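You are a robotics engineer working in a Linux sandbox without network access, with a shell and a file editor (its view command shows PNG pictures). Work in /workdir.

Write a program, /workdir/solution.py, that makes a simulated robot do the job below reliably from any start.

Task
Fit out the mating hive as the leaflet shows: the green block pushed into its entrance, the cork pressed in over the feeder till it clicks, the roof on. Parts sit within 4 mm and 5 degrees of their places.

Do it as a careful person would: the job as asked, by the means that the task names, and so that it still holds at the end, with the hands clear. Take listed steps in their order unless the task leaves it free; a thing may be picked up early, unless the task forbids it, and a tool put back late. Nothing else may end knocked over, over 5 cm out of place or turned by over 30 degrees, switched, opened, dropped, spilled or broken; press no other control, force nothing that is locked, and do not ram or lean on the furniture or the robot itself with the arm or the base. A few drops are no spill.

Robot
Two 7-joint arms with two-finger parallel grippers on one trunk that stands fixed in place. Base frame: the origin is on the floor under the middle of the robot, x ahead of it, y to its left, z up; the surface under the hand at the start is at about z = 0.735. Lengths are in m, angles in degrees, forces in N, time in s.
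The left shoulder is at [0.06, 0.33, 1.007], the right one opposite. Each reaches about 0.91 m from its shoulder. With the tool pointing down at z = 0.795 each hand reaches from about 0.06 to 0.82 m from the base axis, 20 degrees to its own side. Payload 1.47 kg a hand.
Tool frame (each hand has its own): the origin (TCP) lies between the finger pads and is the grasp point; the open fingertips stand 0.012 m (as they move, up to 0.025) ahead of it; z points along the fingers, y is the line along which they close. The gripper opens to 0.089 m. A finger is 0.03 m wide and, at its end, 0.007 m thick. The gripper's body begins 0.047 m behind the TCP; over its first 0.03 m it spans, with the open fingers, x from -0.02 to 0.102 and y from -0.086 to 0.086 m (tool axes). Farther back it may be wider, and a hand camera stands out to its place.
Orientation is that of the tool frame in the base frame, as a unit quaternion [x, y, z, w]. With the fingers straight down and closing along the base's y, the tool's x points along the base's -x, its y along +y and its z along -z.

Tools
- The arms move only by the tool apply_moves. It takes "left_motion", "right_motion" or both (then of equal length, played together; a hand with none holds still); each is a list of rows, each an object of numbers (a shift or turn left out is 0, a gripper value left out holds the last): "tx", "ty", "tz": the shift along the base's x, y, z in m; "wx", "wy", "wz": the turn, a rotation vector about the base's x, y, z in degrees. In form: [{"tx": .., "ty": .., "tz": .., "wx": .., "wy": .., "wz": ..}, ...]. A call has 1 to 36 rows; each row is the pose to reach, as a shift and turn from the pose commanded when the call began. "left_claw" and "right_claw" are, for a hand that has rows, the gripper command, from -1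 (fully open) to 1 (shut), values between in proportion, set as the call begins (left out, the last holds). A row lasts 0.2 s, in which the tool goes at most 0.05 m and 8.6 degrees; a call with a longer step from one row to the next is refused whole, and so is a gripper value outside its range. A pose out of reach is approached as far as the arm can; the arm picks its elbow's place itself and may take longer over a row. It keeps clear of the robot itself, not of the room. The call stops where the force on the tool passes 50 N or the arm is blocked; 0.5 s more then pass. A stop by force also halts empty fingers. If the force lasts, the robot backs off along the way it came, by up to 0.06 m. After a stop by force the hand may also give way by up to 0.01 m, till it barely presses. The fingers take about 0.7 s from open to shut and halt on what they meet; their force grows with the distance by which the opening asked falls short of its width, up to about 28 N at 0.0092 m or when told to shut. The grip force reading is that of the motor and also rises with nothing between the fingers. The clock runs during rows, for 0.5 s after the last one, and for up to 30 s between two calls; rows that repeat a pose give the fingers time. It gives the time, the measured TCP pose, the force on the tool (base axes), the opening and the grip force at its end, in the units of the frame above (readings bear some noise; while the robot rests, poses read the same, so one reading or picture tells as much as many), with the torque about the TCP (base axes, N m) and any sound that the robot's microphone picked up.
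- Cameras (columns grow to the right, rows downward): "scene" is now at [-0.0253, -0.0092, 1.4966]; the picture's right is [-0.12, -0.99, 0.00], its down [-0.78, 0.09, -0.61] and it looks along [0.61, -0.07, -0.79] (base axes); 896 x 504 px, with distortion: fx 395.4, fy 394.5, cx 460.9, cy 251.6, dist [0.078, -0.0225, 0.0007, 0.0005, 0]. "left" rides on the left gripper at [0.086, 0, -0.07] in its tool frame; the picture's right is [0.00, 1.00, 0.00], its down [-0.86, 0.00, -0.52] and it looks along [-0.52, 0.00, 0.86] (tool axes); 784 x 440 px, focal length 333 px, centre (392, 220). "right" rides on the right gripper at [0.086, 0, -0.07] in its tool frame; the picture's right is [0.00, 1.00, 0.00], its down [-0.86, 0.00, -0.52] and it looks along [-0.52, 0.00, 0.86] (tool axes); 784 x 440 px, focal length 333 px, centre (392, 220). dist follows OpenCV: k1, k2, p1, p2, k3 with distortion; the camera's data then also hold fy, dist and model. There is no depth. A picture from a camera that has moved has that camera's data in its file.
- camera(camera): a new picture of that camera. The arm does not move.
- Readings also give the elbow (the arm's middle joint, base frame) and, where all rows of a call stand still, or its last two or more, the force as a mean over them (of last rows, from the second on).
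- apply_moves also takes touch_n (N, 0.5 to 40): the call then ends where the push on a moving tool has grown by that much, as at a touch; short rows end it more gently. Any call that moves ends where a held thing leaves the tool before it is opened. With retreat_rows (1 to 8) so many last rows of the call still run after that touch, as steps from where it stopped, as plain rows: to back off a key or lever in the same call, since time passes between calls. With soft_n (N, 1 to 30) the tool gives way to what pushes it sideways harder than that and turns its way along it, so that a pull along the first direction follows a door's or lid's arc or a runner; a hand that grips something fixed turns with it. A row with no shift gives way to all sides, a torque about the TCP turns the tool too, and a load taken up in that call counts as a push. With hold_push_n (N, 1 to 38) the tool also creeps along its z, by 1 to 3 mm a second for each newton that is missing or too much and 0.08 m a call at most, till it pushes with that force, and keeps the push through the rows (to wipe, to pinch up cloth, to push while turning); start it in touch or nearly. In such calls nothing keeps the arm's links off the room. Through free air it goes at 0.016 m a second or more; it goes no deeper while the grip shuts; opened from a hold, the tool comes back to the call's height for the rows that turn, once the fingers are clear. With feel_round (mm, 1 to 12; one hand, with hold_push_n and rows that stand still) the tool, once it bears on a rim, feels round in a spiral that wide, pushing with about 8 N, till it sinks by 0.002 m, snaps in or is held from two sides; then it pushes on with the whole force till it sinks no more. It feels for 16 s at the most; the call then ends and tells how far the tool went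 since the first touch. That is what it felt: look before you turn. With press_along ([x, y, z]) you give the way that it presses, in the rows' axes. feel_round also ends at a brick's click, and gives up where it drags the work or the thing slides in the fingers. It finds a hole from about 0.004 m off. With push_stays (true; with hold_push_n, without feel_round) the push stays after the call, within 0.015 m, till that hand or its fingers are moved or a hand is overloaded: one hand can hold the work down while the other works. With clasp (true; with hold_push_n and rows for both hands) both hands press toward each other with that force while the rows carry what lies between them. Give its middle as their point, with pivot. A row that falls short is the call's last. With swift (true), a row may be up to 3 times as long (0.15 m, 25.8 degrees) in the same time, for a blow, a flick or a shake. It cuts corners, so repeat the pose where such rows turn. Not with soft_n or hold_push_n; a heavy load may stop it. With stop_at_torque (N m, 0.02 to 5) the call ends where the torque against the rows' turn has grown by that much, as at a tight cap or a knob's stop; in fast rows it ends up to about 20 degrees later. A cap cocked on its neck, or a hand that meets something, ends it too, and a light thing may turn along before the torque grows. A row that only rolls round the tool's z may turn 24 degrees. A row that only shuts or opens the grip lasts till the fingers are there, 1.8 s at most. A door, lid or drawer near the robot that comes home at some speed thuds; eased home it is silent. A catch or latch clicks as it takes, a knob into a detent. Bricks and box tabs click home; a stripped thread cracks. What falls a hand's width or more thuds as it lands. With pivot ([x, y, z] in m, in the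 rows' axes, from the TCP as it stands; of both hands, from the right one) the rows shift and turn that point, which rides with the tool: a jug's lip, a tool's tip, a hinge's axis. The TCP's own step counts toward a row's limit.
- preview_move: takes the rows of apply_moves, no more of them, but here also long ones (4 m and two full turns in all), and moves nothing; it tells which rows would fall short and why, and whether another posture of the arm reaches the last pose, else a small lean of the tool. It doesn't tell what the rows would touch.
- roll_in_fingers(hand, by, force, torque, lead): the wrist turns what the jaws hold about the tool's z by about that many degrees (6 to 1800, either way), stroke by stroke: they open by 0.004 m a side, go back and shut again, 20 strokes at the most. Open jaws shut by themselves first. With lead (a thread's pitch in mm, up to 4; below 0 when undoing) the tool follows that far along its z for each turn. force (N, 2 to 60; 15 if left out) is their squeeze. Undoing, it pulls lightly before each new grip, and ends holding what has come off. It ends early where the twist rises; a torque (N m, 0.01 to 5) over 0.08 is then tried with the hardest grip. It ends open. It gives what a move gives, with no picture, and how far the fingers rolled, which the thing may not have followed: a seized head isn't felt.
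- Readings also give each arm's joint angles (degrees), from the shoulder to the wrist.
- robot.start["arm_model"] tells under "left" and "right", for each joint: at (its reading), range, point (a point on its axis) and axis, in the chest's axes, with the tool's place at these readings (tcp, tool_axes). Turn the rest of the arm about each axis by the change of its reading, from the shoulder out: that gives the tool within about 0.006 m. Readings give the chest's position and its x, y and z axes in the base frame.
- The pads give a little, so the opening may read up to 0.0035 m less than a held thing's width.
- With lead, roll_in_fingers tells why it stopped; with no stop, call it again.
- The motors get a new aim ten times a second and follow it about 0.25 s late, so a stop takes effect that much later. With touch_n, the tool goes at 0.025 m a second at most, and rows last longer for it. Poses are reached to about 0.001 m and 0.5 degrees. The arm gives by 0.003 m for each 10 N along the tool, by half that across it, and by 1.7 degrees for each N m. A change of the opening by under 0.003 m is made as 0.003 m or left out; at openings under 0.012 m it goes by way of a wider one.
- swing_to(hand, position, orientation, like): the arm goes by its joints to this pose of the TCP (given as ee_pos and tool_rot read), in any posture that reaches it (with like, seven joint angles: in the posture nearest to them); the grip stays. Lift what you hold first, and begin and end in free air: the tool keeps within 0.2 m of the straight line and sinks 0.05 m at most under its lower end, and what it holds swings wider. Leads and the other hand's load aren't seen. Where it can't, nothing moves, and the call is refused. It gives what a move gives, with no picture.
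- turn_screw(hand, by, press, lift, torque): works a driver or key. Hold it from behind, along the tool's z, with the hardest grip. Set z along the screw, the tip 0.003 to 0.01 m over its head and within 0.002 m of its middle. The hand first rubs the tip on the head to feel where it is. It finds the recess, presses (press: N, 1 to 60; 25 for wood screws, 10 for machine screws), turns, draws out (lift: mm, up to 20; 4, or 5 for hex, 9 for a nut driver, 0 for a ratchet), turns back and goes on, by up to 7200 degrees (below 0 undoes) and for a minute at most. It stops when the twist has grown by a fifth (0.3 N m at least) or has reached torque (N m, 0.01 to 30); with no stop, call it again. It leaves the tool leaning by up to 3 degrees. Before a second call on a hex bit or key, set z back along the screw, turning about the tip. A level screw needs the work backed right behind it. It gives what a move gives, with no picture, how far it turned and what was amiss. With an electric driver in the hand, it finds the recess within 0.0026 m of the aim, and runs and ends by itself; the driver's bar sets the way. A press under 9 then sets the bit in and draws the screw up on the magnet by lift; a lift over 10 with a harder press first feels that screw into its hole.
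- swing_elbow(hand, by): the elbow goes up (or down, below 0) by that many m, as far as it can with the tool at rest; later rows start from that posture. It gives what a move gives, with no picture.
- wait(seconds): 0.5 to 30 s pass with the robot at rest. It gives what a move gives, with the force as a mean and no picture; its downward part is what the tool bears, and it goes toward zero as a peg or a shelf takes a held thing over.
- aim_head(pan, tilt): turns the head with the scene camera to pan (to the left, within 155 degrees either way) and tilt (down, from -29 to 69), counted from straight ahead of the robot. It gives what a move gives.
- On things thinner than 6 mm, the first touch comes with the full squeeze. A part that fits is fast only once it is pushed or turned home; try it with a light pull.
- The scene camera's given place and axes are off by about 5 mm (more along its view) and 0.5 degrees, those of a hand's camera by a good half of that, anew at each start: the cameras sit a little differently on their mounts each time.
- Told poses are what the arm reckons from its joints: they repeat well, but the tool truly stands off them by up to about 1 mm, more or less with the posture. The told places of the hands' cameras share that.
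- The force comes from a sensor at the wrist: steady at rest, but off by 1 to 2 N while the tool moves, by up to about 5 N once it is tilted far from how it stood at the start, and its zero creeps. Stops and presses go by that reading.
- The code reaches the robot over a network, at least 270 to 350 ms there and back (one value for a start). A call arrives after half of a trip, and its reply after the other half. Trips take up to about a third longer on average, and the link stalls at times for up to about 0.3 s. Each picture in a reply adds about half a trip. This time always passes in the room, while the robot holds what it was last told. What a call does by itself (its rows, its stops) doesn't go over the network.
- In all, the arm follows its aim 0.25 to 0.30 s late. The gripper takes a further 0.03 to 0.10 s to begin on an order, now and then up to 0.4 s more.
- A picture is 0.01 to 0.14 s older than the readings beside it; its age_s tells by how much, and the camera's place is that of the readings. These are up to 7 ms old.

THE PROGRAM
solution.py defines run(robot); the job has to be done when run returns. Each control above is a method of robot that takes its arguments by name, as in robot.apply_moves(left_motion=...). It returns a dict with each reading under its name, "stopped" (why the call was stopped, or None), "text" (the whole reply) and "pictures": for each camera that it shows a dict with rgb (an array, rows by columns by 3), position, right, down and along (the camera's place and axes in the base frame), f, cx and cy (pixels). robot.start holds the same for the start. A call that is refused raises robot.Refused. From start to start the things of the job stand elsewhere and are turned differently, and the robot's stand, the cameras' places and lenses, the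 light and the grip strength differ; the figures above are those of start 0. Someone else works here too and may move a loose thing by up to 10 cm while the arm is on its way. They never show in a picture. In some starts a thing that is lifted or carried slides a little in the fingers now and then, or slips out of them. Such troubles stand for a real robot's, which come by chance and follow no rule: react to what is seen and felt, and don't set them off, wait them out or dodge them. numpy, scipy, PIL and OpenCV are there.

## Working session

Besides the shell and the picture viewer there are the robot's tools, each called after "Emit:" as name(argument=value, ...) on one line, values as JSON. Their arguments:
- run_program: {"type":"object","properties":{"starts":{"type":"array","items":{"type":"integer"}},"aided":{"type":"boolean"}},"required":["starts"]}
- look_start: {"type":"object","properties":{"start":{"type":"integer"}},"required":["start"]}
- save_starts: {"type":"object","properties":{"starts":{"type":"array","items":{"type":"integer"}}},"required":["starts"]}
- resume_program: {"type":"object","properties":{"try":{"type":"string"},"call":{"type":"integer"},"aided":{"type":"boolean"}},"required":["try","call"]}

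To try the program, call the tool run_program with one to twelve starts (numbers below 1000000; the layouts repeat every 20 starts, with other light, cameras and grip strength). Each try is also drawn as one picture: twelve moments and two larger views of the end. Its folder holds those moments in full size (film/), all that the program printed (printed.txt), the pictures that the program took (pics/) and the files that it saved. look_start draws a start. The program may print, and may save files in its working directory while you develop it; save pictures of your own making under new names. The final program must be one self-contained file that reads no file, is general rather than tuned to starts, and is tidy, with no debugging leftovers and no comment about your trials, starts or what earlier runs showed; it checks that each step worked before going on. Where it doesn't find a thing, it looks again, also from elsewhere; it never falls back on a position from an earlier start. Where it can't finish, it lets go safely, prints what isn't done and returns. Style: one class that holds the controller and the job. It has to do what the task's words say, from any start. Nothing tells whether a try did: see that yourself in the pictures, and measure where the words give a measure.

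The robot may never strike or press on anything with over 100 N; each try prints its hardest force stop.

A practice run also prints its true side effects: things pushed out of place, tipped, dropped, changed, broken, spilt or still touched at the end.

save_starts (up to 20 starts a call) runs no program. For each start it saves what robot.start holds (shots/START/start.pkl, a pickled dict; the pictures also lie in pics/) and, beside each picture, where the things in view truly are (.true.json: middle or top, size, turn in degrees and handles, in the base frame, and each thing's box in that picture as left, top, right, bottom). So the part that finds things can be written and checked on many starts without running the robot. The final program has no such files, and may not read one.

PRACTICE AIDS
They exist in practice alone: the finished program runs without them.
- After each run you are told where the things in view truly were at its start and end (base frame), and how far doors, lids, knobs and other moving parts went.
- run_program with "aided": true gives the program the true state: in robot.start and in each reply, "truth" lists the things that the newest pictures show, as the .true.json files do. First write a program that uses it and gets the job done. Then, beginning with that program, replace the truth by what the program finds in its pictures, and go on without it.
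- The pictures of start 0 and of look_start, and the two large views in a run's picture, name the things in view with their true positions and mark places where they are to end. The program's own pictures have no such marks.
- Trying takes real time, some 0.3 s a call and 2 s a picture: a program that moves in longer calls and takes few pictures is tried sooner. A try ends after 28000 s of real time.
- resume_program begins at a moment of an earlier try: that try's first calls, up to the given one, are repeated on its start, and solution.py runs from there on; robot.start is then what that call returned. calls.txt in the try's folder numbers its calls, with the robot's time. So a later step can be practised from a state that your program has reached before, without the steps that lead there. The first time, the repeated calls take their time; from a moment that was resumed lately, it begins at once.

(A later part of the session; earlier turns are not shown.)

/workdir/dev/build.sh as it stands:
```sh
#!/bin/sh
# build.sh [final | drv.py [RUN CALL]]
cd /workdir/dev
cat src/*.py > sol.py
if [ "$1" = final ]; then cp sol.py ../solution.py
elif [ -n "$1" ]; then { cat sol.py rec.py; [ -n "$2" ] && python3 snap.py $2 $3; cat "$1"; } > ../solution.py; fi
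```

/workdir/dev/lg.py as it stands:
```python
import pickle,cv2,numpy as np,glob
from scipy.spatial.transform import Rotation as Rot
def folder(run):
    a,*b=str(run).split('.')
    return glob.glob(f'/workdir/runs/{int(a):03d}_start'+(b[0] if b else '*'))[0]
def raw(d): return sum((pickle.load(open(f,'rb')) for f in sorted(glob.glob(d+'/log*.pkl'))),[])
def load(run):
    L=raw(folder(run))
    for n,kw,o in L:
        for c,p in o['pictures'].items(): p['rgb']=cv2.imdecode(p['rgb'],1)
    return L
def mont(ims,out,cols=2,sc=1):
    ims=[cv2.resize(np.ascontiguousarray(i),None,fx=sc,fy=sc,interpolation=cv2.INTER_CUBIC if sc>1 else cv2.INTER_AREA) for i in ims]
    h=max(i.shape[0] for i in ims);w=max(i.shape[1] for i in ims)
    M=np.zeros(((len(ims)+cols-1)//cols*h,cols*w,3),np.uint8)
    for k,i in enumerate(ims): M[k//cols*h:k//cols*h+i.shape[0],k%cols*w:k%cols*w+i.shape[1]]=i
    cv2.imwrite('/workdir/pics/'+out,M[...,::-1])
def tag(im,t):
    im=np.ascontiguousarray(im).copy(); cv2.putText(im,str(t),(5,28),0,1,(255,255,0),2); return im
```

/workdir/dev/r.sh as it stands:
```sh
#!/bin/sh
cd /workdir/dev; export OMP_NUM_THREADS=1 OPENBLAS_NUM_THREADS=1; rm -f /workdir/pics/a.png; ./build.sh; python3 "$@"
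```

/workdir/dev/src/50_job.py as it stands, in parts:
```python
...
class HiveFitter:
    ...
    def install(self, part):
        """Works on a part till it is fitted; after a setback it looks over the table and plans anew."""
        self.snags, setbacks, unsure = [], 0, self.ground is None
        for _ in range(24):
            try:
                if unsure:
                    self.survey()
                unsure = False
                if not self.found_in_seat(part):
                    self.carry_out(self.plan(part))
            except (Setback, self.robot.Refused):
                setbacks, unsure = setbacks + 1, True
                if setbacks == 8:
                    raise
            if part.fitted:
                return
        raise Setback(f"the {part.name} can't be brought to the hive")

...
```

View /workdir/pics/m39b.png

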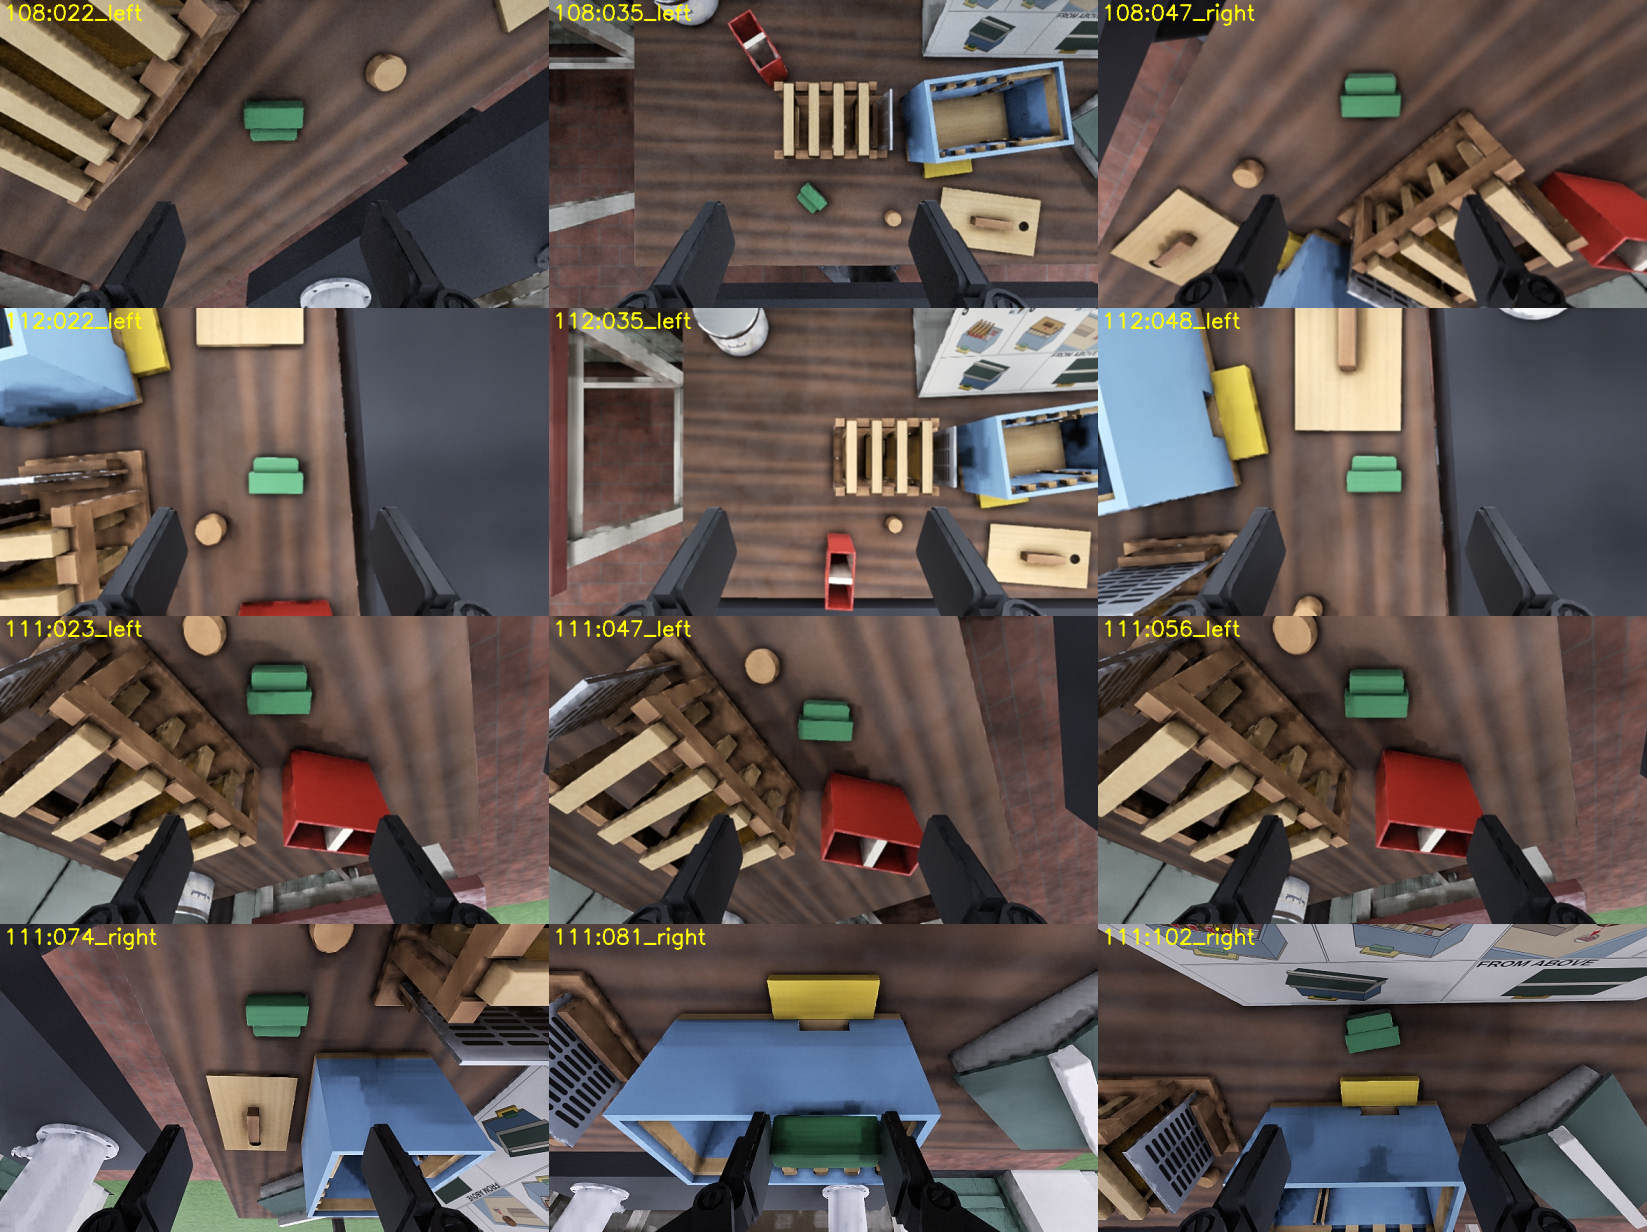

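View /workdir/pics/m39c.png

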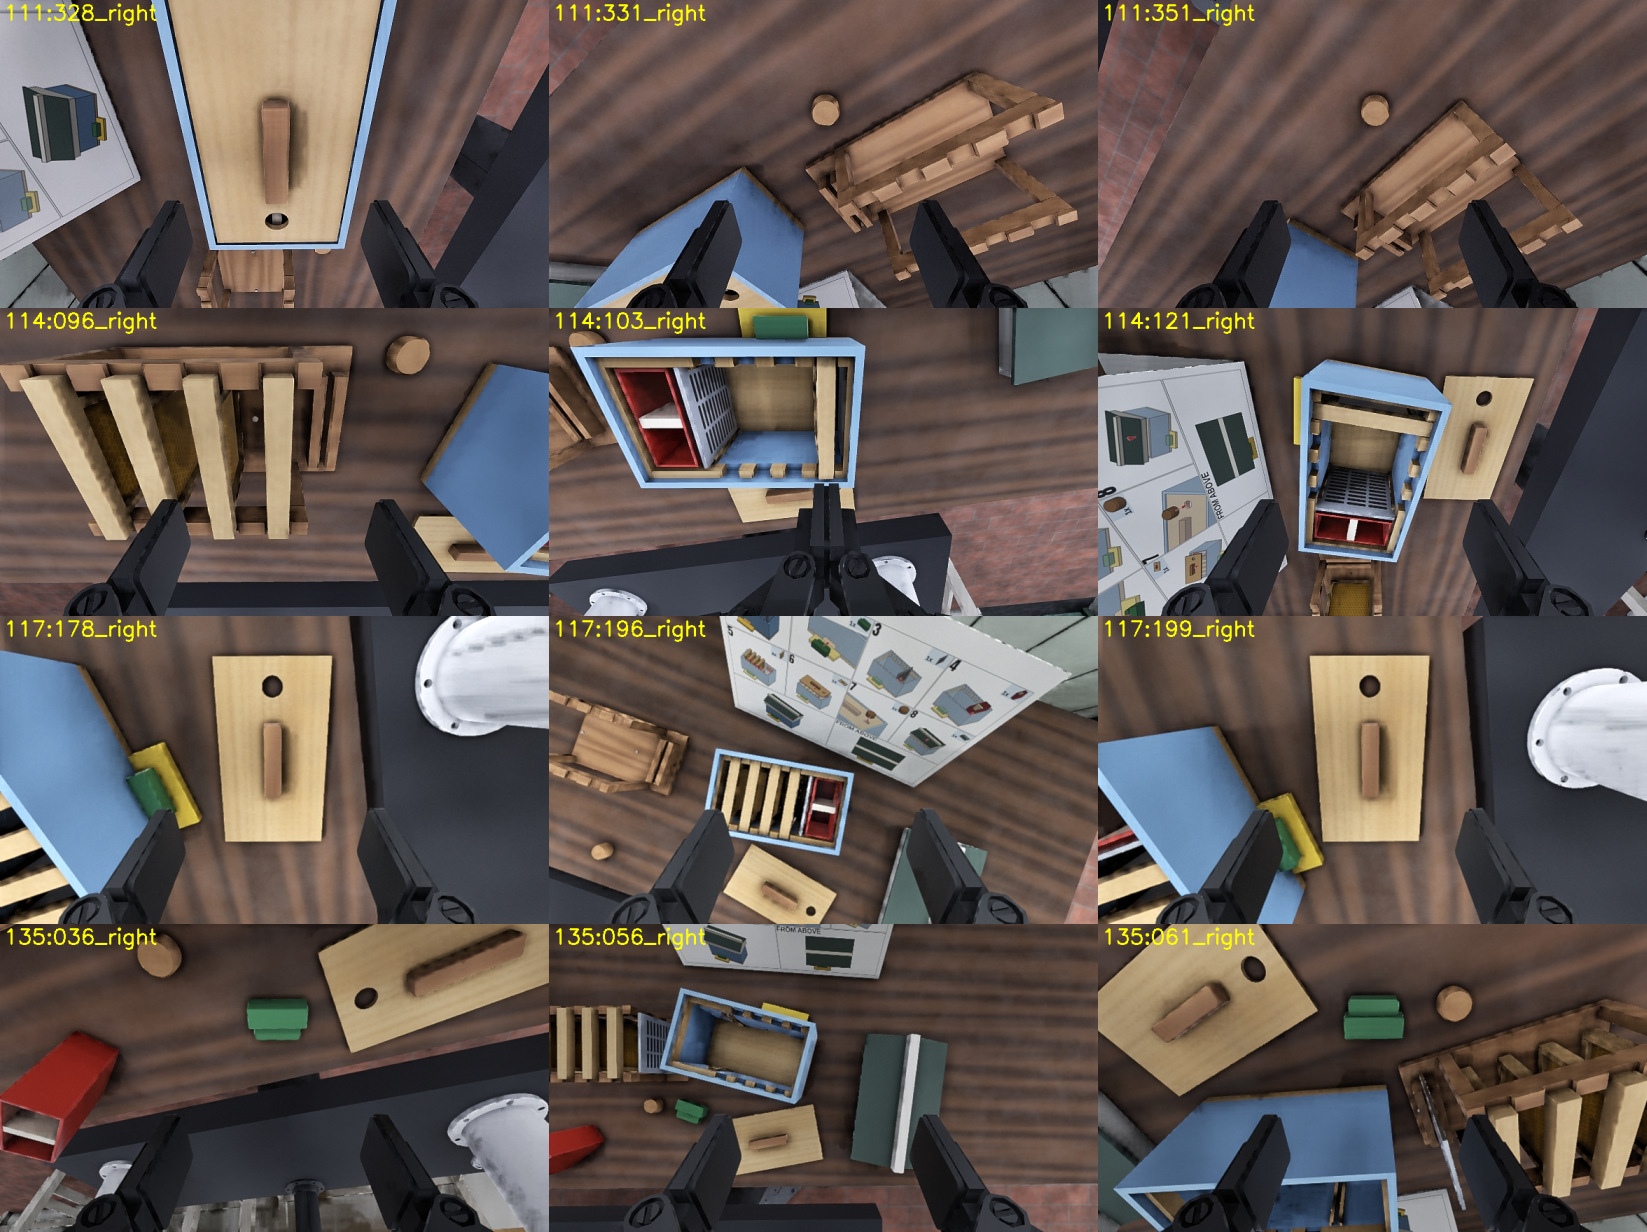

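```bash
cd /workdir/dev && cp ../solution.py final_v39.py && python3 - <<'E'
p='src/50_job.py';s=open(p).read()
a='''            except (Setback, self.robot.Refused):
                setbacks, unsure = setbacks + 1, True
                if setbacks == 8:
                    raise
'''
b='''            except (Setback, self.robot.Refused) as trouble:
                setbacks, unsure = setbacks + 1, True
                if setbacks == 8:
                    raise
                print(f"Trying again: {trouble}.")
'''
assert s.count(a)==1
open(p,'w').write(s.replace(a,b))
E
./build.sh final && cd .. && diff dev/final_v39.py solution.py; OMP_NUM_THREADS=1 python3 -c "import solution; print('ok')"
```

```text
1804c1804
<             except (Setback, self.robot.Refused):
---
>             except (Setback, self.robot.Refused) as trouble:
1807a1808
>                 print(f"Trying again: {trouble}.")
ok
```

Emit:
run_program(starts=[120,121,122,123,124,125,126,127,128,129,130,131], aided=false)

```text
start 120: the program ran to its end; ended at 440 s after 144 calls; force stops 0; side effects: none; picture: runs/040_start120/film.png
truly, at the start (base frame, m): hive box middle [0.609, -0.225, 0.798], turned -85.0 degrees; wax frame middle [0.63, 0.144, 0.801], turned -90.0 degrees; wax frame middle [0.63, 0.102, 0.801], turned -90.0 degrees; wax frame middle [0.63, 0.06, 0.801], turned -90.0 degrees; wax frame middle [0.63, 0.018, 0.801], turned -90.0 degrees; queen excluder middle [0.63, -0.028, 0.796], turned -90.0 degrees; feeder tub middle [0.418, 0.251, 0.786], turned -99.0 degrees; entrance block middle [0.579, 0.287, 0.746], turned 90.0 degrees; crown board middle [0.42, -0.288, 0.747], turned -85.0 degrees; hive roof middle [0.623, -0.528, 0.776], turned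 73.0 degrees; cork middle [0.374, -0.068, 0.747], turned 85.0 degrees
truly, at the end (base frame, m): hive box middle [0.609, -0.225, 0.798], turned -86.0 degrees; wax frame middle [0.63, 0.144, 0.801], turned -90.0 degrees; wax frame middle [0.63, 0.102, 0.801], turned -90.0 degrees; wax frame middle [0.63, 0.06, 0.801], turned -90.0 degrees; wax frame middle [0.63, 0.018, 0.801], turned -90.0 degrees; queen excluder middle [0.689, -0.059, 0.762], turned -86.0 degrees; feeder tub middle [0.418, 0.251, 0.786], turned -99.0 degrees; entrance block middle [0.555, -0.194, 0.758], turned -86.0 degrees; crown board middle [0.42, -0.288, 0.747], turned -85.0 degrees; hive roof middle [0.623, -0.528, 0.776], turned 73.0 degrees; cork middle [0.374, -0.068, 0.747], turned 85.0 degrees
Trying again: the excluder slipped out of the fingers.
Trying again: the excluder slipped out of the fingers.
Trying again: there is no room to fit the excluder.
Trying again: there is no room to fit the excluder.
Trying again: there is no room to fit the excluder.
Trying again: there is no room to fit the excluder.
Trying again: there is no room to fit the excluder.
Stopped: there is no room to fit the excluder. Not fitted: excluder, feeder, frame 1, frame 2, frame 3, frame 4, board, cork, roof.

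start 121: the program ran to its end; ended at 578 s after 232 calls; force stops 0; side effects: none; picture: runs/040_start121/film.png
truly, at the start (base frame, m): hive box middle [0.518, -0.163, 0.798], turned -97.0 degrees; wax frame middle [0.53, 0.244, 0.801], turned -90.0 degrees; wax frame middle [0.53, 0.202, 0.801], turned -90.0 degrees; wax frame middle [0.53, 0.16, 0.801], turned -90.0 degrees; wax frame middle [0.53, 0.118, 0.801], turned -90.0 degrees; queen excluder middle [0.53, 0.072, 0.796], turned -90.0 degrees; feeder tub middle [0.375, 0.103, 0.786], turned -157.0 degrees; entrance block middle [0.565, 0.006, 0.746], turned -20.0 degrees; crown board middle [0.332, -0.162, 0.747], turned -95.0 degrees; hive roof middle [0.484, -0.431, 0.776], turned 0.0 degrees; cork middle [0.45, 0.001, 0.747], turned 114.0 degrees; hive leaflet middle [0.742, -0.068, 0.868], turned -90.0 degrees
truly, at the end (base frame, m): hive box middle [0.519, -0.188, 0.798], turned -97.0 degrees; wax frame middle [0.548, -0.109, 0.803], turned -97.0 degrees; wax frame middle [0.545, -0.142, 0.803], turned -97.0 degrees; wax frame middle [0.541, -0.177, 0.803], turned -97.0 degrees; wax frame middle [0.537, -0.209, 0.803], turned -97.0 degrees; queen excluder middle [0.534, -0.236, 0.798], turned -97.0 degrees; feeder tub middle [0.53, -0.267, 0.798], turned 84.0 degrees; entrance block middle [0.472, -0.148, 0.758], turned -97.0 degrees; crown board middle [0.54, -0.191, 0.865], turned -97.0 degrees; hive roof middle [0.54, -0.189, 0.888], turned -97.0 degrees; cork middle [0.531, -0.267, 0.865], turned 65.0 degrees

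start 122: the program ran to its end; ended at 599 s after 243 calls; force stops 0; side effects: none; picture: runs/040_start122/film.png
truly, at the start (base frame, m): hive box middle [0.568, -0.154, 0.798], turned 98.0 degrees; wax frame middle [0.58, 0.294, 0.801], turned -90.0 degrees; wax frame middle [0.58, 0.252, 0.801], turned -90.0 degrees; wax frame middle [0.58, 0.21, 0.801], turned -90.0 degrees; wax frame middle [0.58, 0.168, 0.801], turned -90.0 degrees; queen excluder middle [0.58, 0.122, 0.796], turned -90.0 degrees; feeder tub middle [0.368, 0.252, 0.786], turned -90.0 degrees; entrance block middle [0.356, 0.132, 0.746], turned -27.0 degrees; crown board middle [0.365, -0.084, 0.747], turned -92.0 degrees; hive roof middle [0.491, -0.459, 0.776], turned 17.0 degrees; cork middle [0.625, 0.034, 0.747], turned -79.0 degrees; hive leaflet middle [0.832, -0.119, 0.868], turned -83.0 degrees
truly, at the end (base frame, m): hive box middle [0.567, -0.155, 0.798], turned 97.0 degrees; crown board middle [0.548, -0.158, 0.865], turned 97.0 degrees; hive roof middle [0.548, -0.158, 0.888], turned 97.0 degrees; cork middle [0.538, -0.082, 0.865], turned 142.0 degrees

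start 123: the program ran to its end; ended at 697 s after 271 calls; force stops 0; side effects: none; picture: runs/040_start123/film.png
truly, at the start (base frame, m): hive box middle [0.582, -0.171, 0.798], turned -83.0 degrees; wax frame middle [0.58, 0.194, 0.801], turned -90.0 degrees; wax frame middle [0.58, 0.152, 0.801], turned -90.0 degrees; wax frame middle [0.58, 0.11, 0.801], turned -90.0 degrees; wax frame middle [0.58, 0.068, 0.801], turned -90.0 degrees; queen excluder middle [0.58, 0.022, 0.796], turned -90.0 degrees; feeder tub middle [0.468, 0.241, 0.786], turned 167.0 degrees; entrance block middle [0.39, 0.087, 0.746], turned -145.0 degrees; crown board middle [0.393, -0.124, 0.747], turned -83.0 degrees; hive roof middle [0.508, -0.503, 0.776], turned -148.0 degrees; cork middle [0.686, 0.141, 0.747], turned 53.0 degrees; hive leaflet middle [0.804, -0.226, 0.868], turned -92.0 degrees
truly, at the end (base frame, m): hive box middle [0.583, -0.168, 0.798], turned -83.0 degrees; entrance block middle [0.529, -0.14, 0.758], turned -83.0 degrees; crown board middle [0.604, -0.165, 0.865], turned -83.0 degrees; hive roof middle [0.604, -0.164, 0.888], turned 97.0 degrees; cork middle [0.613, -0.241, 0.865], turned -70.0 degrees
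Trying again: the feeder slipped out of the fingers.

start 124: the program ran to its end; ended at 511 s after 217 calls; force stops 0; side effects: none; picture: runs/040_start124/film.png
truly, at the start (base frame, m): hive box middle [0.578, -0.254, 0.798], turned -99.0 degrees; wax frame middle [0.58, 0.144, 0.801], turned -90.0 degrees; wax frame middle [0.58, 0.102, 0.801], turned -90.0 degrees; wax frame middle [0.58, 0.06, 0.801], turned -90.0 degrees; wax frame middle [0.58, 0.018, 0.801], turned -90.0 degrees; queen excluder middle [0.58, -0.028, 0.796], turned -90.0 degrees; feeder tub middle [0.416, 0.128, 0.786], turned 85.0 degrees; entrance block middle [0.588, 0.249, 0.746], turned 63.0 degrees; crown board middle [0.382, -0.272, 0.747], turned -93.0 degrees; hive roof middle [0.573, -0.568, 0.776], turned -162.0 degrees; cork middle [0.352, -0.081, 0.747], turned -178.0 degrees
truly, at the end (base frame, m): hive box middle [0.58, -0.253, 0.798], turned -99.0 degrees; wax frame middle [0.613, -0.174, 0.803], turned -99.0 degrees; entrance block middle [0.533, -0.21, 0.758], turned -103.0 degrees; crown board middle [0.6, -0.257, 0.865], turned -99.0 degrees; hive roof middle [0.6, -0.257, 0.888], turned 81.0 degrees; cork middle [0.588, -0.333, 0.865], turned 128.0 degrees

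start 125: the program ran to its end; ended at 545 s after 230 calls; force stops 0; side effects: none; picture: runs/040_start125/film.png
truly, at the start (base frame, m): hive box middle [0.438, -0.157, 0.798], turned -92.0 degrees; wax frame middle [0.48, 0.244, 0.801], turned -90.0 degrees; wax frame middle [0.48, 0.202, 0.801], turned -90.0 degrees; wax frame middle [0.48, 0.16, 0.801], turned -90.0 degrees; wax frame middle [0.48, 0.118, 0.801], turned -90.0 degrees; queen excluder middle [0.48, 0.072, 0.796], turned -90.0 degrees; feeder tub middle [0.273, 0.12, 0.786], turned 111.0 degrees; entrance block middle [0.377, 0.031, 0.746], turned 115.0 degrees; crown board middle [0.257, -0.184, 0.747], turned -89.0 degrees; hive roof middle [0.46, -0.528, 0.776], turned -4.0 degrees; cork middle [0.573, -0.048, 0.747], turned 161.0 degrees; hive leaflet middle [0.73, -0.12, 0.868], turned -89.0 degrees
truly, at the end (base frame, m): hive box middle [0.437, -0.156, 0.798], turned -78.0 degrees; feeder tub middle [0.473, -0.228, 0.798], turned -78.0 degrees; entrance block middle [0.379, -0.134, 0.758], turned -78.0 degrees; crown board middle [0.456, -0.153, 0.865], turned -78.0 degrees; hive roof middle [0.456, -0.152, 0.888], turned 102.0 degrees; cork middle [0.473, -0.228, 0.865], turned 67.0 degrees

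start 126: the program ran to its end; ended at 559 s after 234 calls; force stops 0; side effects: none; picture: runs/040_start126/film.png
truly, at the start (base frame, m): hive box middle [0.476, -0.322, 0.798], turned -76.0 degrees; wax frame middle [0.48, 0.094, 0.801], turned -90.0 degrees; wax frame middle [0.48, 0.052, 0.801], turned -90.0 degrees; wax frame middle [0.48, 0.01, 0.801], turned -90.0 degrees; wax frame middle [0.48, -0.032, 0.801], turned -90.0 degrees; queen excluder middle [0.48, -0.078, 0.796], turned -90.0 degrees; feeder tub middle [0.353, 0.215, 0.786], turned -171.0 degrees; entrance block middle [0.35, -0.082, 0.746], turned -176.0 degrees; crown board middle [0.273, -0.274, 0.747], turned -84.0 degrees; hive roof middle [0.531, -0.655, 0.776], turned -108.0 degrees; cork middle [0.371, 0.006, 0.747], turned 129.0 degrees; hive leaflet middle [0.732, -0.211, 0.868], turned -92.0 degrees
truly, at the end (base frame, m): hive box middle [0.477, -0.321, 0.798], turned -62.0 degrees; wax frame middle [0.456, -0.238, 0.803], turned -62.0 degrees; wax frame middle [0.472, -0.267, 0.803], turned -61.0 degrees; wax frame middle [0.488, -0.297, 0.803], turned -61.0 degrees; wax frame middle [0.504, -0.328, 0.803], turned -62.0 degrees; queen excluder middle [0.516, -0.35, 0.798], turned -62.0 degrees; feeder tub middle [0.532, -0.379, 0.798], turned 119.0 degrees; entrance block middle [0.416, -0.314, 0.758], turned -62.0 degrees; crown board middle [0.496, -0.311, 0.865], turned -61.0 degrees; hive roof middle [0.496, -0.311, 0.888], turned 118.0 degrees

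start 127: the program ran to its end; ended at 598 s after 249 calls; force stops 0; side effects: none; picture: runs/040_start127/film.png
truly, at the start (base frame, m): hive box middle [0.5, -0.178, 0.798], turned -92.0 degrees; wax frame middle [0.53, 0.194, 0.801], turned -90.0 degrees; wax frame middle [0.53, 0.152, 0.801], turned -90.0 degrees; wax frame middle [0.53, 0.11, 0.801], turned -90.0 degrees; wax frame middle [0.53, 0.068, 0.801], turned -90.0 degrees; queen excluder middle [0.53, 0.022, 0.796], turned -90.0 degrees; feeder tub middle [0.37, 0.178, 0.786], turned 26.0 degrees; entrance block middle [0.362, 0.315, 0.746], turned -129.0 degrees; crown board middle [0.32, -0.209, 0.747], turned -88.0 degrees; hive roof middle [0.465, -0.511, 0.776], turned 140.0 degrees; cork middle [0.296, -0.029, 0.747], turned -144.0 degrees; hive leaflet middle [0.76, -0.101, 0.868], turned -85.0 degrees
truly, at the end (base frame, m): hive box middle [0.499, -0.177, 0.798], turned -92.0 degrees; entrance block middle [0.449, -0.141, 0.758], turned -92.0 degrees; crown board middle [0.519, -0.179, 0.865], turned -92.0 degrees; hive roof middle [0.519, -0.179, 0.888], turned -92.0 degrees; cork middle [0.516, -0.256, 0.865], turned 121.0 degrees
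Trying again: the fingers missed the block.
Trying again: the roof slipped out of the fingers.

start 128: the program ran to its end; ended at 546 s after 223 calls; force stops 0; side effects: none; picture: runs/040_start128/film.png
truly, at the start (base frame, m): hive box middle [0.519, -0.103, 0.798], turned -82.0 degrees; wax frame middle [0.53, 0.244, 0.801], turned -90.0 degrees; wax frame middle [0.53, 0.202, 0.801], turned -90.0 degrees; wax frame middle [0.53, 0.16, 0.801], turned -90.0 degrees; wax frame middle [0.53, 0.118, 0.801], turned -90.0 degrees; queen excluder middle [0.53, 0.072, 0.796], turned -90.0 degrees; feeder tub middle [0.668, 0.305, 0.786], turned 122.0 degrees; entrance block middle [0.379, 0.146, 0.746], turned 43.0 degrees; crown board middle [0.326, -0.168, 0.747], turned -98.0 degrees; hive roof middle [0.481, -0.454, 0.776], turned -143.0 degrees; cork middle [0.336, 0.04, 0.747], turned -8.0 degrees
truly, at the end (base frame, m): hive box middle [0.521, -0.103, 0.798], turned -83.0 degrees; feeder tub middle [0.551, -0.175, 0.798], turned -83.0 degrees; entrance block middle [0.466, -0.075, 0.758], turned -83.0 degrees; crown board middle [0.541, -0.1, 0.865], turned -83.0 degrees; hive roof middle [0.541, -0.1, 0.888], turned 97.0 degrees; cork middle [0.55, -0.177, 0.865], turned -95.0 degrees

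start 129: the program ran to its end; ended at 538 s after 224 calls; force stops 0; side effects: none; picture: runs/040_start129/film.png
truly, at the start (base frame, m): hive box middle [0.458, -0.287, 0.798], turned -97.0 degrees; wax frame middle [0.48, 0.144, 0.801], turned -90.0 degrees; wax frame middle [0.48, 0.102, 0.801], turned -90.0 degrees; wax frame middle [0.48, 0.06, 0.801], turned -90.0 degrees; wax frame middle [0.48, 0.018, 0.801], turned -90.0 degrees; queen excluder middle [0.48, -0.028, 0.796], turned -90.0 degrees; feeder tub middle [0.333, 0.175, 0.786], turned 153.0 degrees; entrance block middle [0.363, -0.038, 0.746], turned 80.0 degrees; crown board middle [0.268, -0.24, 0.747], turned -84.0 degrees; hive roof middle [0.596, -0.559, 0.776], turned -18.0 degrees; cork middle [0.301, 0.085, 0.747], turned -108.0 degrees; hive leaflet middle [0.714, -0.184, 0.868], turned -102.0 degrees
truly, at the end (base frame, m): hive box middle [0.459, -0.284, 0.798], turned -97.0 degrees; wax frame middle [0.478, -0.305, 0.803], turned -96.0 degrees; queen excluder middle [0.474, -0.331, 0.798], turned -96.0 degrees; entrance block middle [0.412, -0.244, 0.758], turned -96.0 degrees; crown board middle [0.48, -0.287, 0.865], turned -97.0 degrees; hive roof middle [0.479, -0.288, 0.888], turned 83.0 degrees

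start 130: the program ran to its end; ended at 526 s after 220 calls; force stops 0; side effects: none; picture: runs/040_start130/film.png
truly, at the start (base frame, m): hive box middle [0.489, -0.18, 0.798], turned -94.0 degrees; wax frame middle [0.48, 0.194, 0.801], turned -90.0 degrees; wax frame middle [0.48, 0.152, 0.801], turned -90.0 degrees; wax frame middle [0.48, 0.11, 0.801], turned -90.0 degrees; wax frame middle [0.48, 0.068, 0.801], turned -90.0 degrees; queen excluder middle [0.48, 0.022, 0.796], turned -90.0 degrees; feeder tub middle [0.298, 0.225, 0.786], turned -1.0 degrees; entrance block middle [0.327, 0.076, 0.746], turned 157.0 degrees; crown board middle [0.289, -0.204, 0.747], turned -102.0 degrees; hive roof middle [0.418, -0.461, 0.776], turned 6.0 degrees; cork middle [0.333, -0.052, 0.747], turned -156.0 degrees; hive leaflet middle [0.728, -0.137, 0.868], turned -94.0 degrees
truly, at the end (base frame, m): hive box middle [0.489, -0.18, 0.798], turned -94.0 degrees; feeder tub middle [0.505, -0.258, 0.798], turned 86.0 degrees; entrance block middle [0.44, -0.142, 0.758], turned -94.0 degrees; crown board middle [0.51, -0.182, 0.865], turned -94.0 degrees; hive roof middle [0.51, -0.181, 0.888], turned -94.0 degrees; cork middle [0.505, -0.259, 0.865], turned 174.0 degrees

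start 131: the program ran to its end; ended at 510 s after 219 calls; force stops 0; side effects: none; picture: runs/040_start131/film.png
truly, at the start (base frame, m): hive box middle [0.556, -0.23, 0.798], turned 91.0 degrees; wax frame middle [0.58, 0.144, 0.801], turned -90.0 degrees; wax frame middle [0.58, 0.102, 0.801], turned -90.0 degrees; wax frame middle [0.58, 0.06, 0.801], turned -90.0 degrees; wax frame middle [0.58, 0.018, 0.801], turned -90.0 degrees; queen excluder middle [0.58, -0.028, 0.796], turned -90.0 degrees; feeder tub middle [0.446, 0.212, 0.786], turned 45.0 degrees; entrance block middle [0.437, 0.089, 0.746], turned 148.0 degrees; crown board middle [0.385, -0.26, 0.747], turned -92.0 degrees; hive roof middle [0.521, -0.559, 0.776], turned -133.0 degrees; cork middle [0.46, 0.017, 0.747], turned 174.0 degrees
truly, at the end (base frame, m): hive box middle [0.558, -0.231, 0.798], turned 90.0 degrees; wax frame middle [0.538, -0.212, 0.803], turned -90.0 degrees; wax frame middle [0.538, -0.246, 0.803], turned -90.0 degrees; wax frame middle [0.538, -0.28, 0.803], turned -89.0 degrees; wax frame middle [0.539, -0.314, 0.803], turned -90.0 degrees; queen excluder middle [0.538, -0.187, 0.798], turned -90.0 degrees; feeder tub middle [0.538, -0.154, 0.798], turned 90.0 degrees; entrance block middle [0.611, -0.265, 0.758], turned 90.0 degrees; crown board middle [0.539, -0.231, 0.865], turned 90.0 degrees; hive roof middle [0.539, -0.232, 0.888], turned -90.0 degrees; cork middle [0.538, -0.154, 0.865], turned 9.0 degrees
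```

```bash
cd /workdir; ls runs/040_start120/pics | grep png | sed 's/.png//' | tr '\n' ' '; echo; ls runs/040_start124/pics | grep png | sed 's/.png//' | tr '\n' ' '; cp solution.py dev/final_v40.py
```

```text
000_left 000_right 000_scene 007_scene 009_left 012_left 016_right 018_right 023_left 033_left 037_left 049_left 054_right 064_scene 066_left 068_left 072_right 074_right 077_right 079_right 081_right 084_right 093_scene 095_left 097_left 101_right 103_right 106_right 108_right 110_right 113_scene 115_left 117_left 120_right 122_right 125_scene 127_left 129_left 132_right 135_right 137_scene 139_left 141_left 144_right 146_right 149_scene 151_left 153_left 156_right 158_right 161_scene 163_left 165_left 168_right 170_right 
000_left 000_right 000_scene 007_scene 009_left 012_left 016_right 018_right 023_left 032_left 036_left 048_left 054_right 062_right 071_right 074_right 082_right 093_right 096_right 103_right 106_right 114_right 116_right 123_right 127_right 134_right 137_right 143_right 147_right 155_right 158_left 165_left 168_left 177_right 184_right 187_right 195_right 197_right 204_right 212_right 215_right 221_right 230_right 239_right 245_right 254_right 
```

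View /workdir/runs/040_start120/film.png

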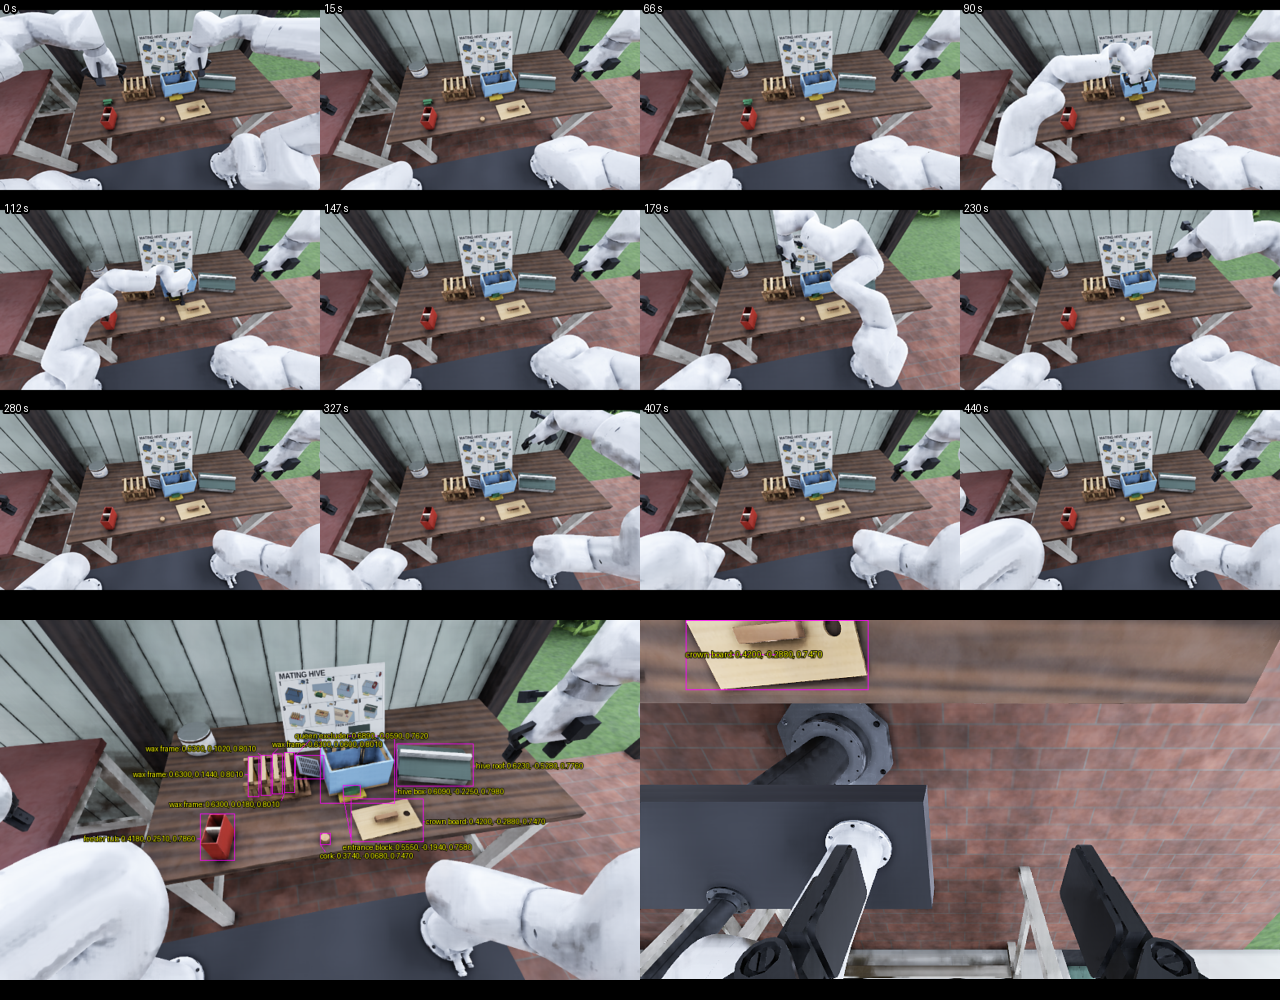

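```bash
cd /workdir; cat > dev/m39.py <<'E'
import cv2,glob,numpy as np,os
from lg import mont,tag
def pics(s): return sorted(glob.glob(f'/workdir/runs/040_start{s}/pics/*.png'))
def rd(f): return cv2.imread(f)[...,::-1]
ims=[]
for s,ks in [(120,(54,77,79,84,103,106,108,110)),(124,(32,36,48,62))]:
    fs=[f for f in pics(s) if int(os.path.basename(f)[:3]) in ks and 'scene' not in f]
    ims+=[tag(rd(f),f'{s}:{os.path.basename(f)[:-4]}') for f in fs]
mont(ims,'m39b.png',3,0.75)
E
cd dev && ./r.sh m39.py; sed -n 40,95p ../runs/040_start120/calls.txt | tr '\n' ';'
```

```text
40 130.1 s apply_moves;41 130.5 s camera;42 132.8 s apply_moves;43 136.8 s apply_moves;44 138.1 s apply_moves;45 140.2 s apply_moves;46 141.7 s apply_moves;47 146.8 s apply_moves;48 147.1 s camera;49 150.2 s apply_moves;50 150.6 s camera;51 152.6 s apply_moves;52 153.0 s camera;53 156.3 s apply_moves;54 159.3 s apply_moves;55 159.7 s camera;56 161.8 s apply_moves;57 162.1 s camera;58 179.2 s apply_moves;59 179.6 s camera;60 183.2 s apply_moves;61 183.6 s camera;62 187.4 s apply_moves;63 187.8 s camera;64 200.6 s apply_moves;65 201.0 s camera;66 203.2 s apply_moves;67 206.6 s apply_moves;68 208.1 s apply_moves;69 211.4 s apply_moves;70 212.9 s apply_moves;71 214.2 s apply_moves;72 218.0 s apply_moves;73 218.3 s camera;74 221.5 s apply_moves;75 221.8 s camera;76 223.7 s apply_moves;77 224.1 s camera;78 227.4 s apply_moves;79 229.9 s apply_moves;80 230.2 s camera;81 232.1 s apply_moves;82 232.5 s camera;83 248.7 s apply_moves;84 249.1 s camera;85 252.7 s apply_moves;86 253.1 s camera;87 256.0 s apply_moves;88 256.3 s camera;89 279.6 s apply_moves;90 279.9 s camera;91 283.0 s apply_moves;92 283.4 s camera;93 285.2 s apply_moves;94 285.6 s camera;95 289.7 s apply_moves;
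```

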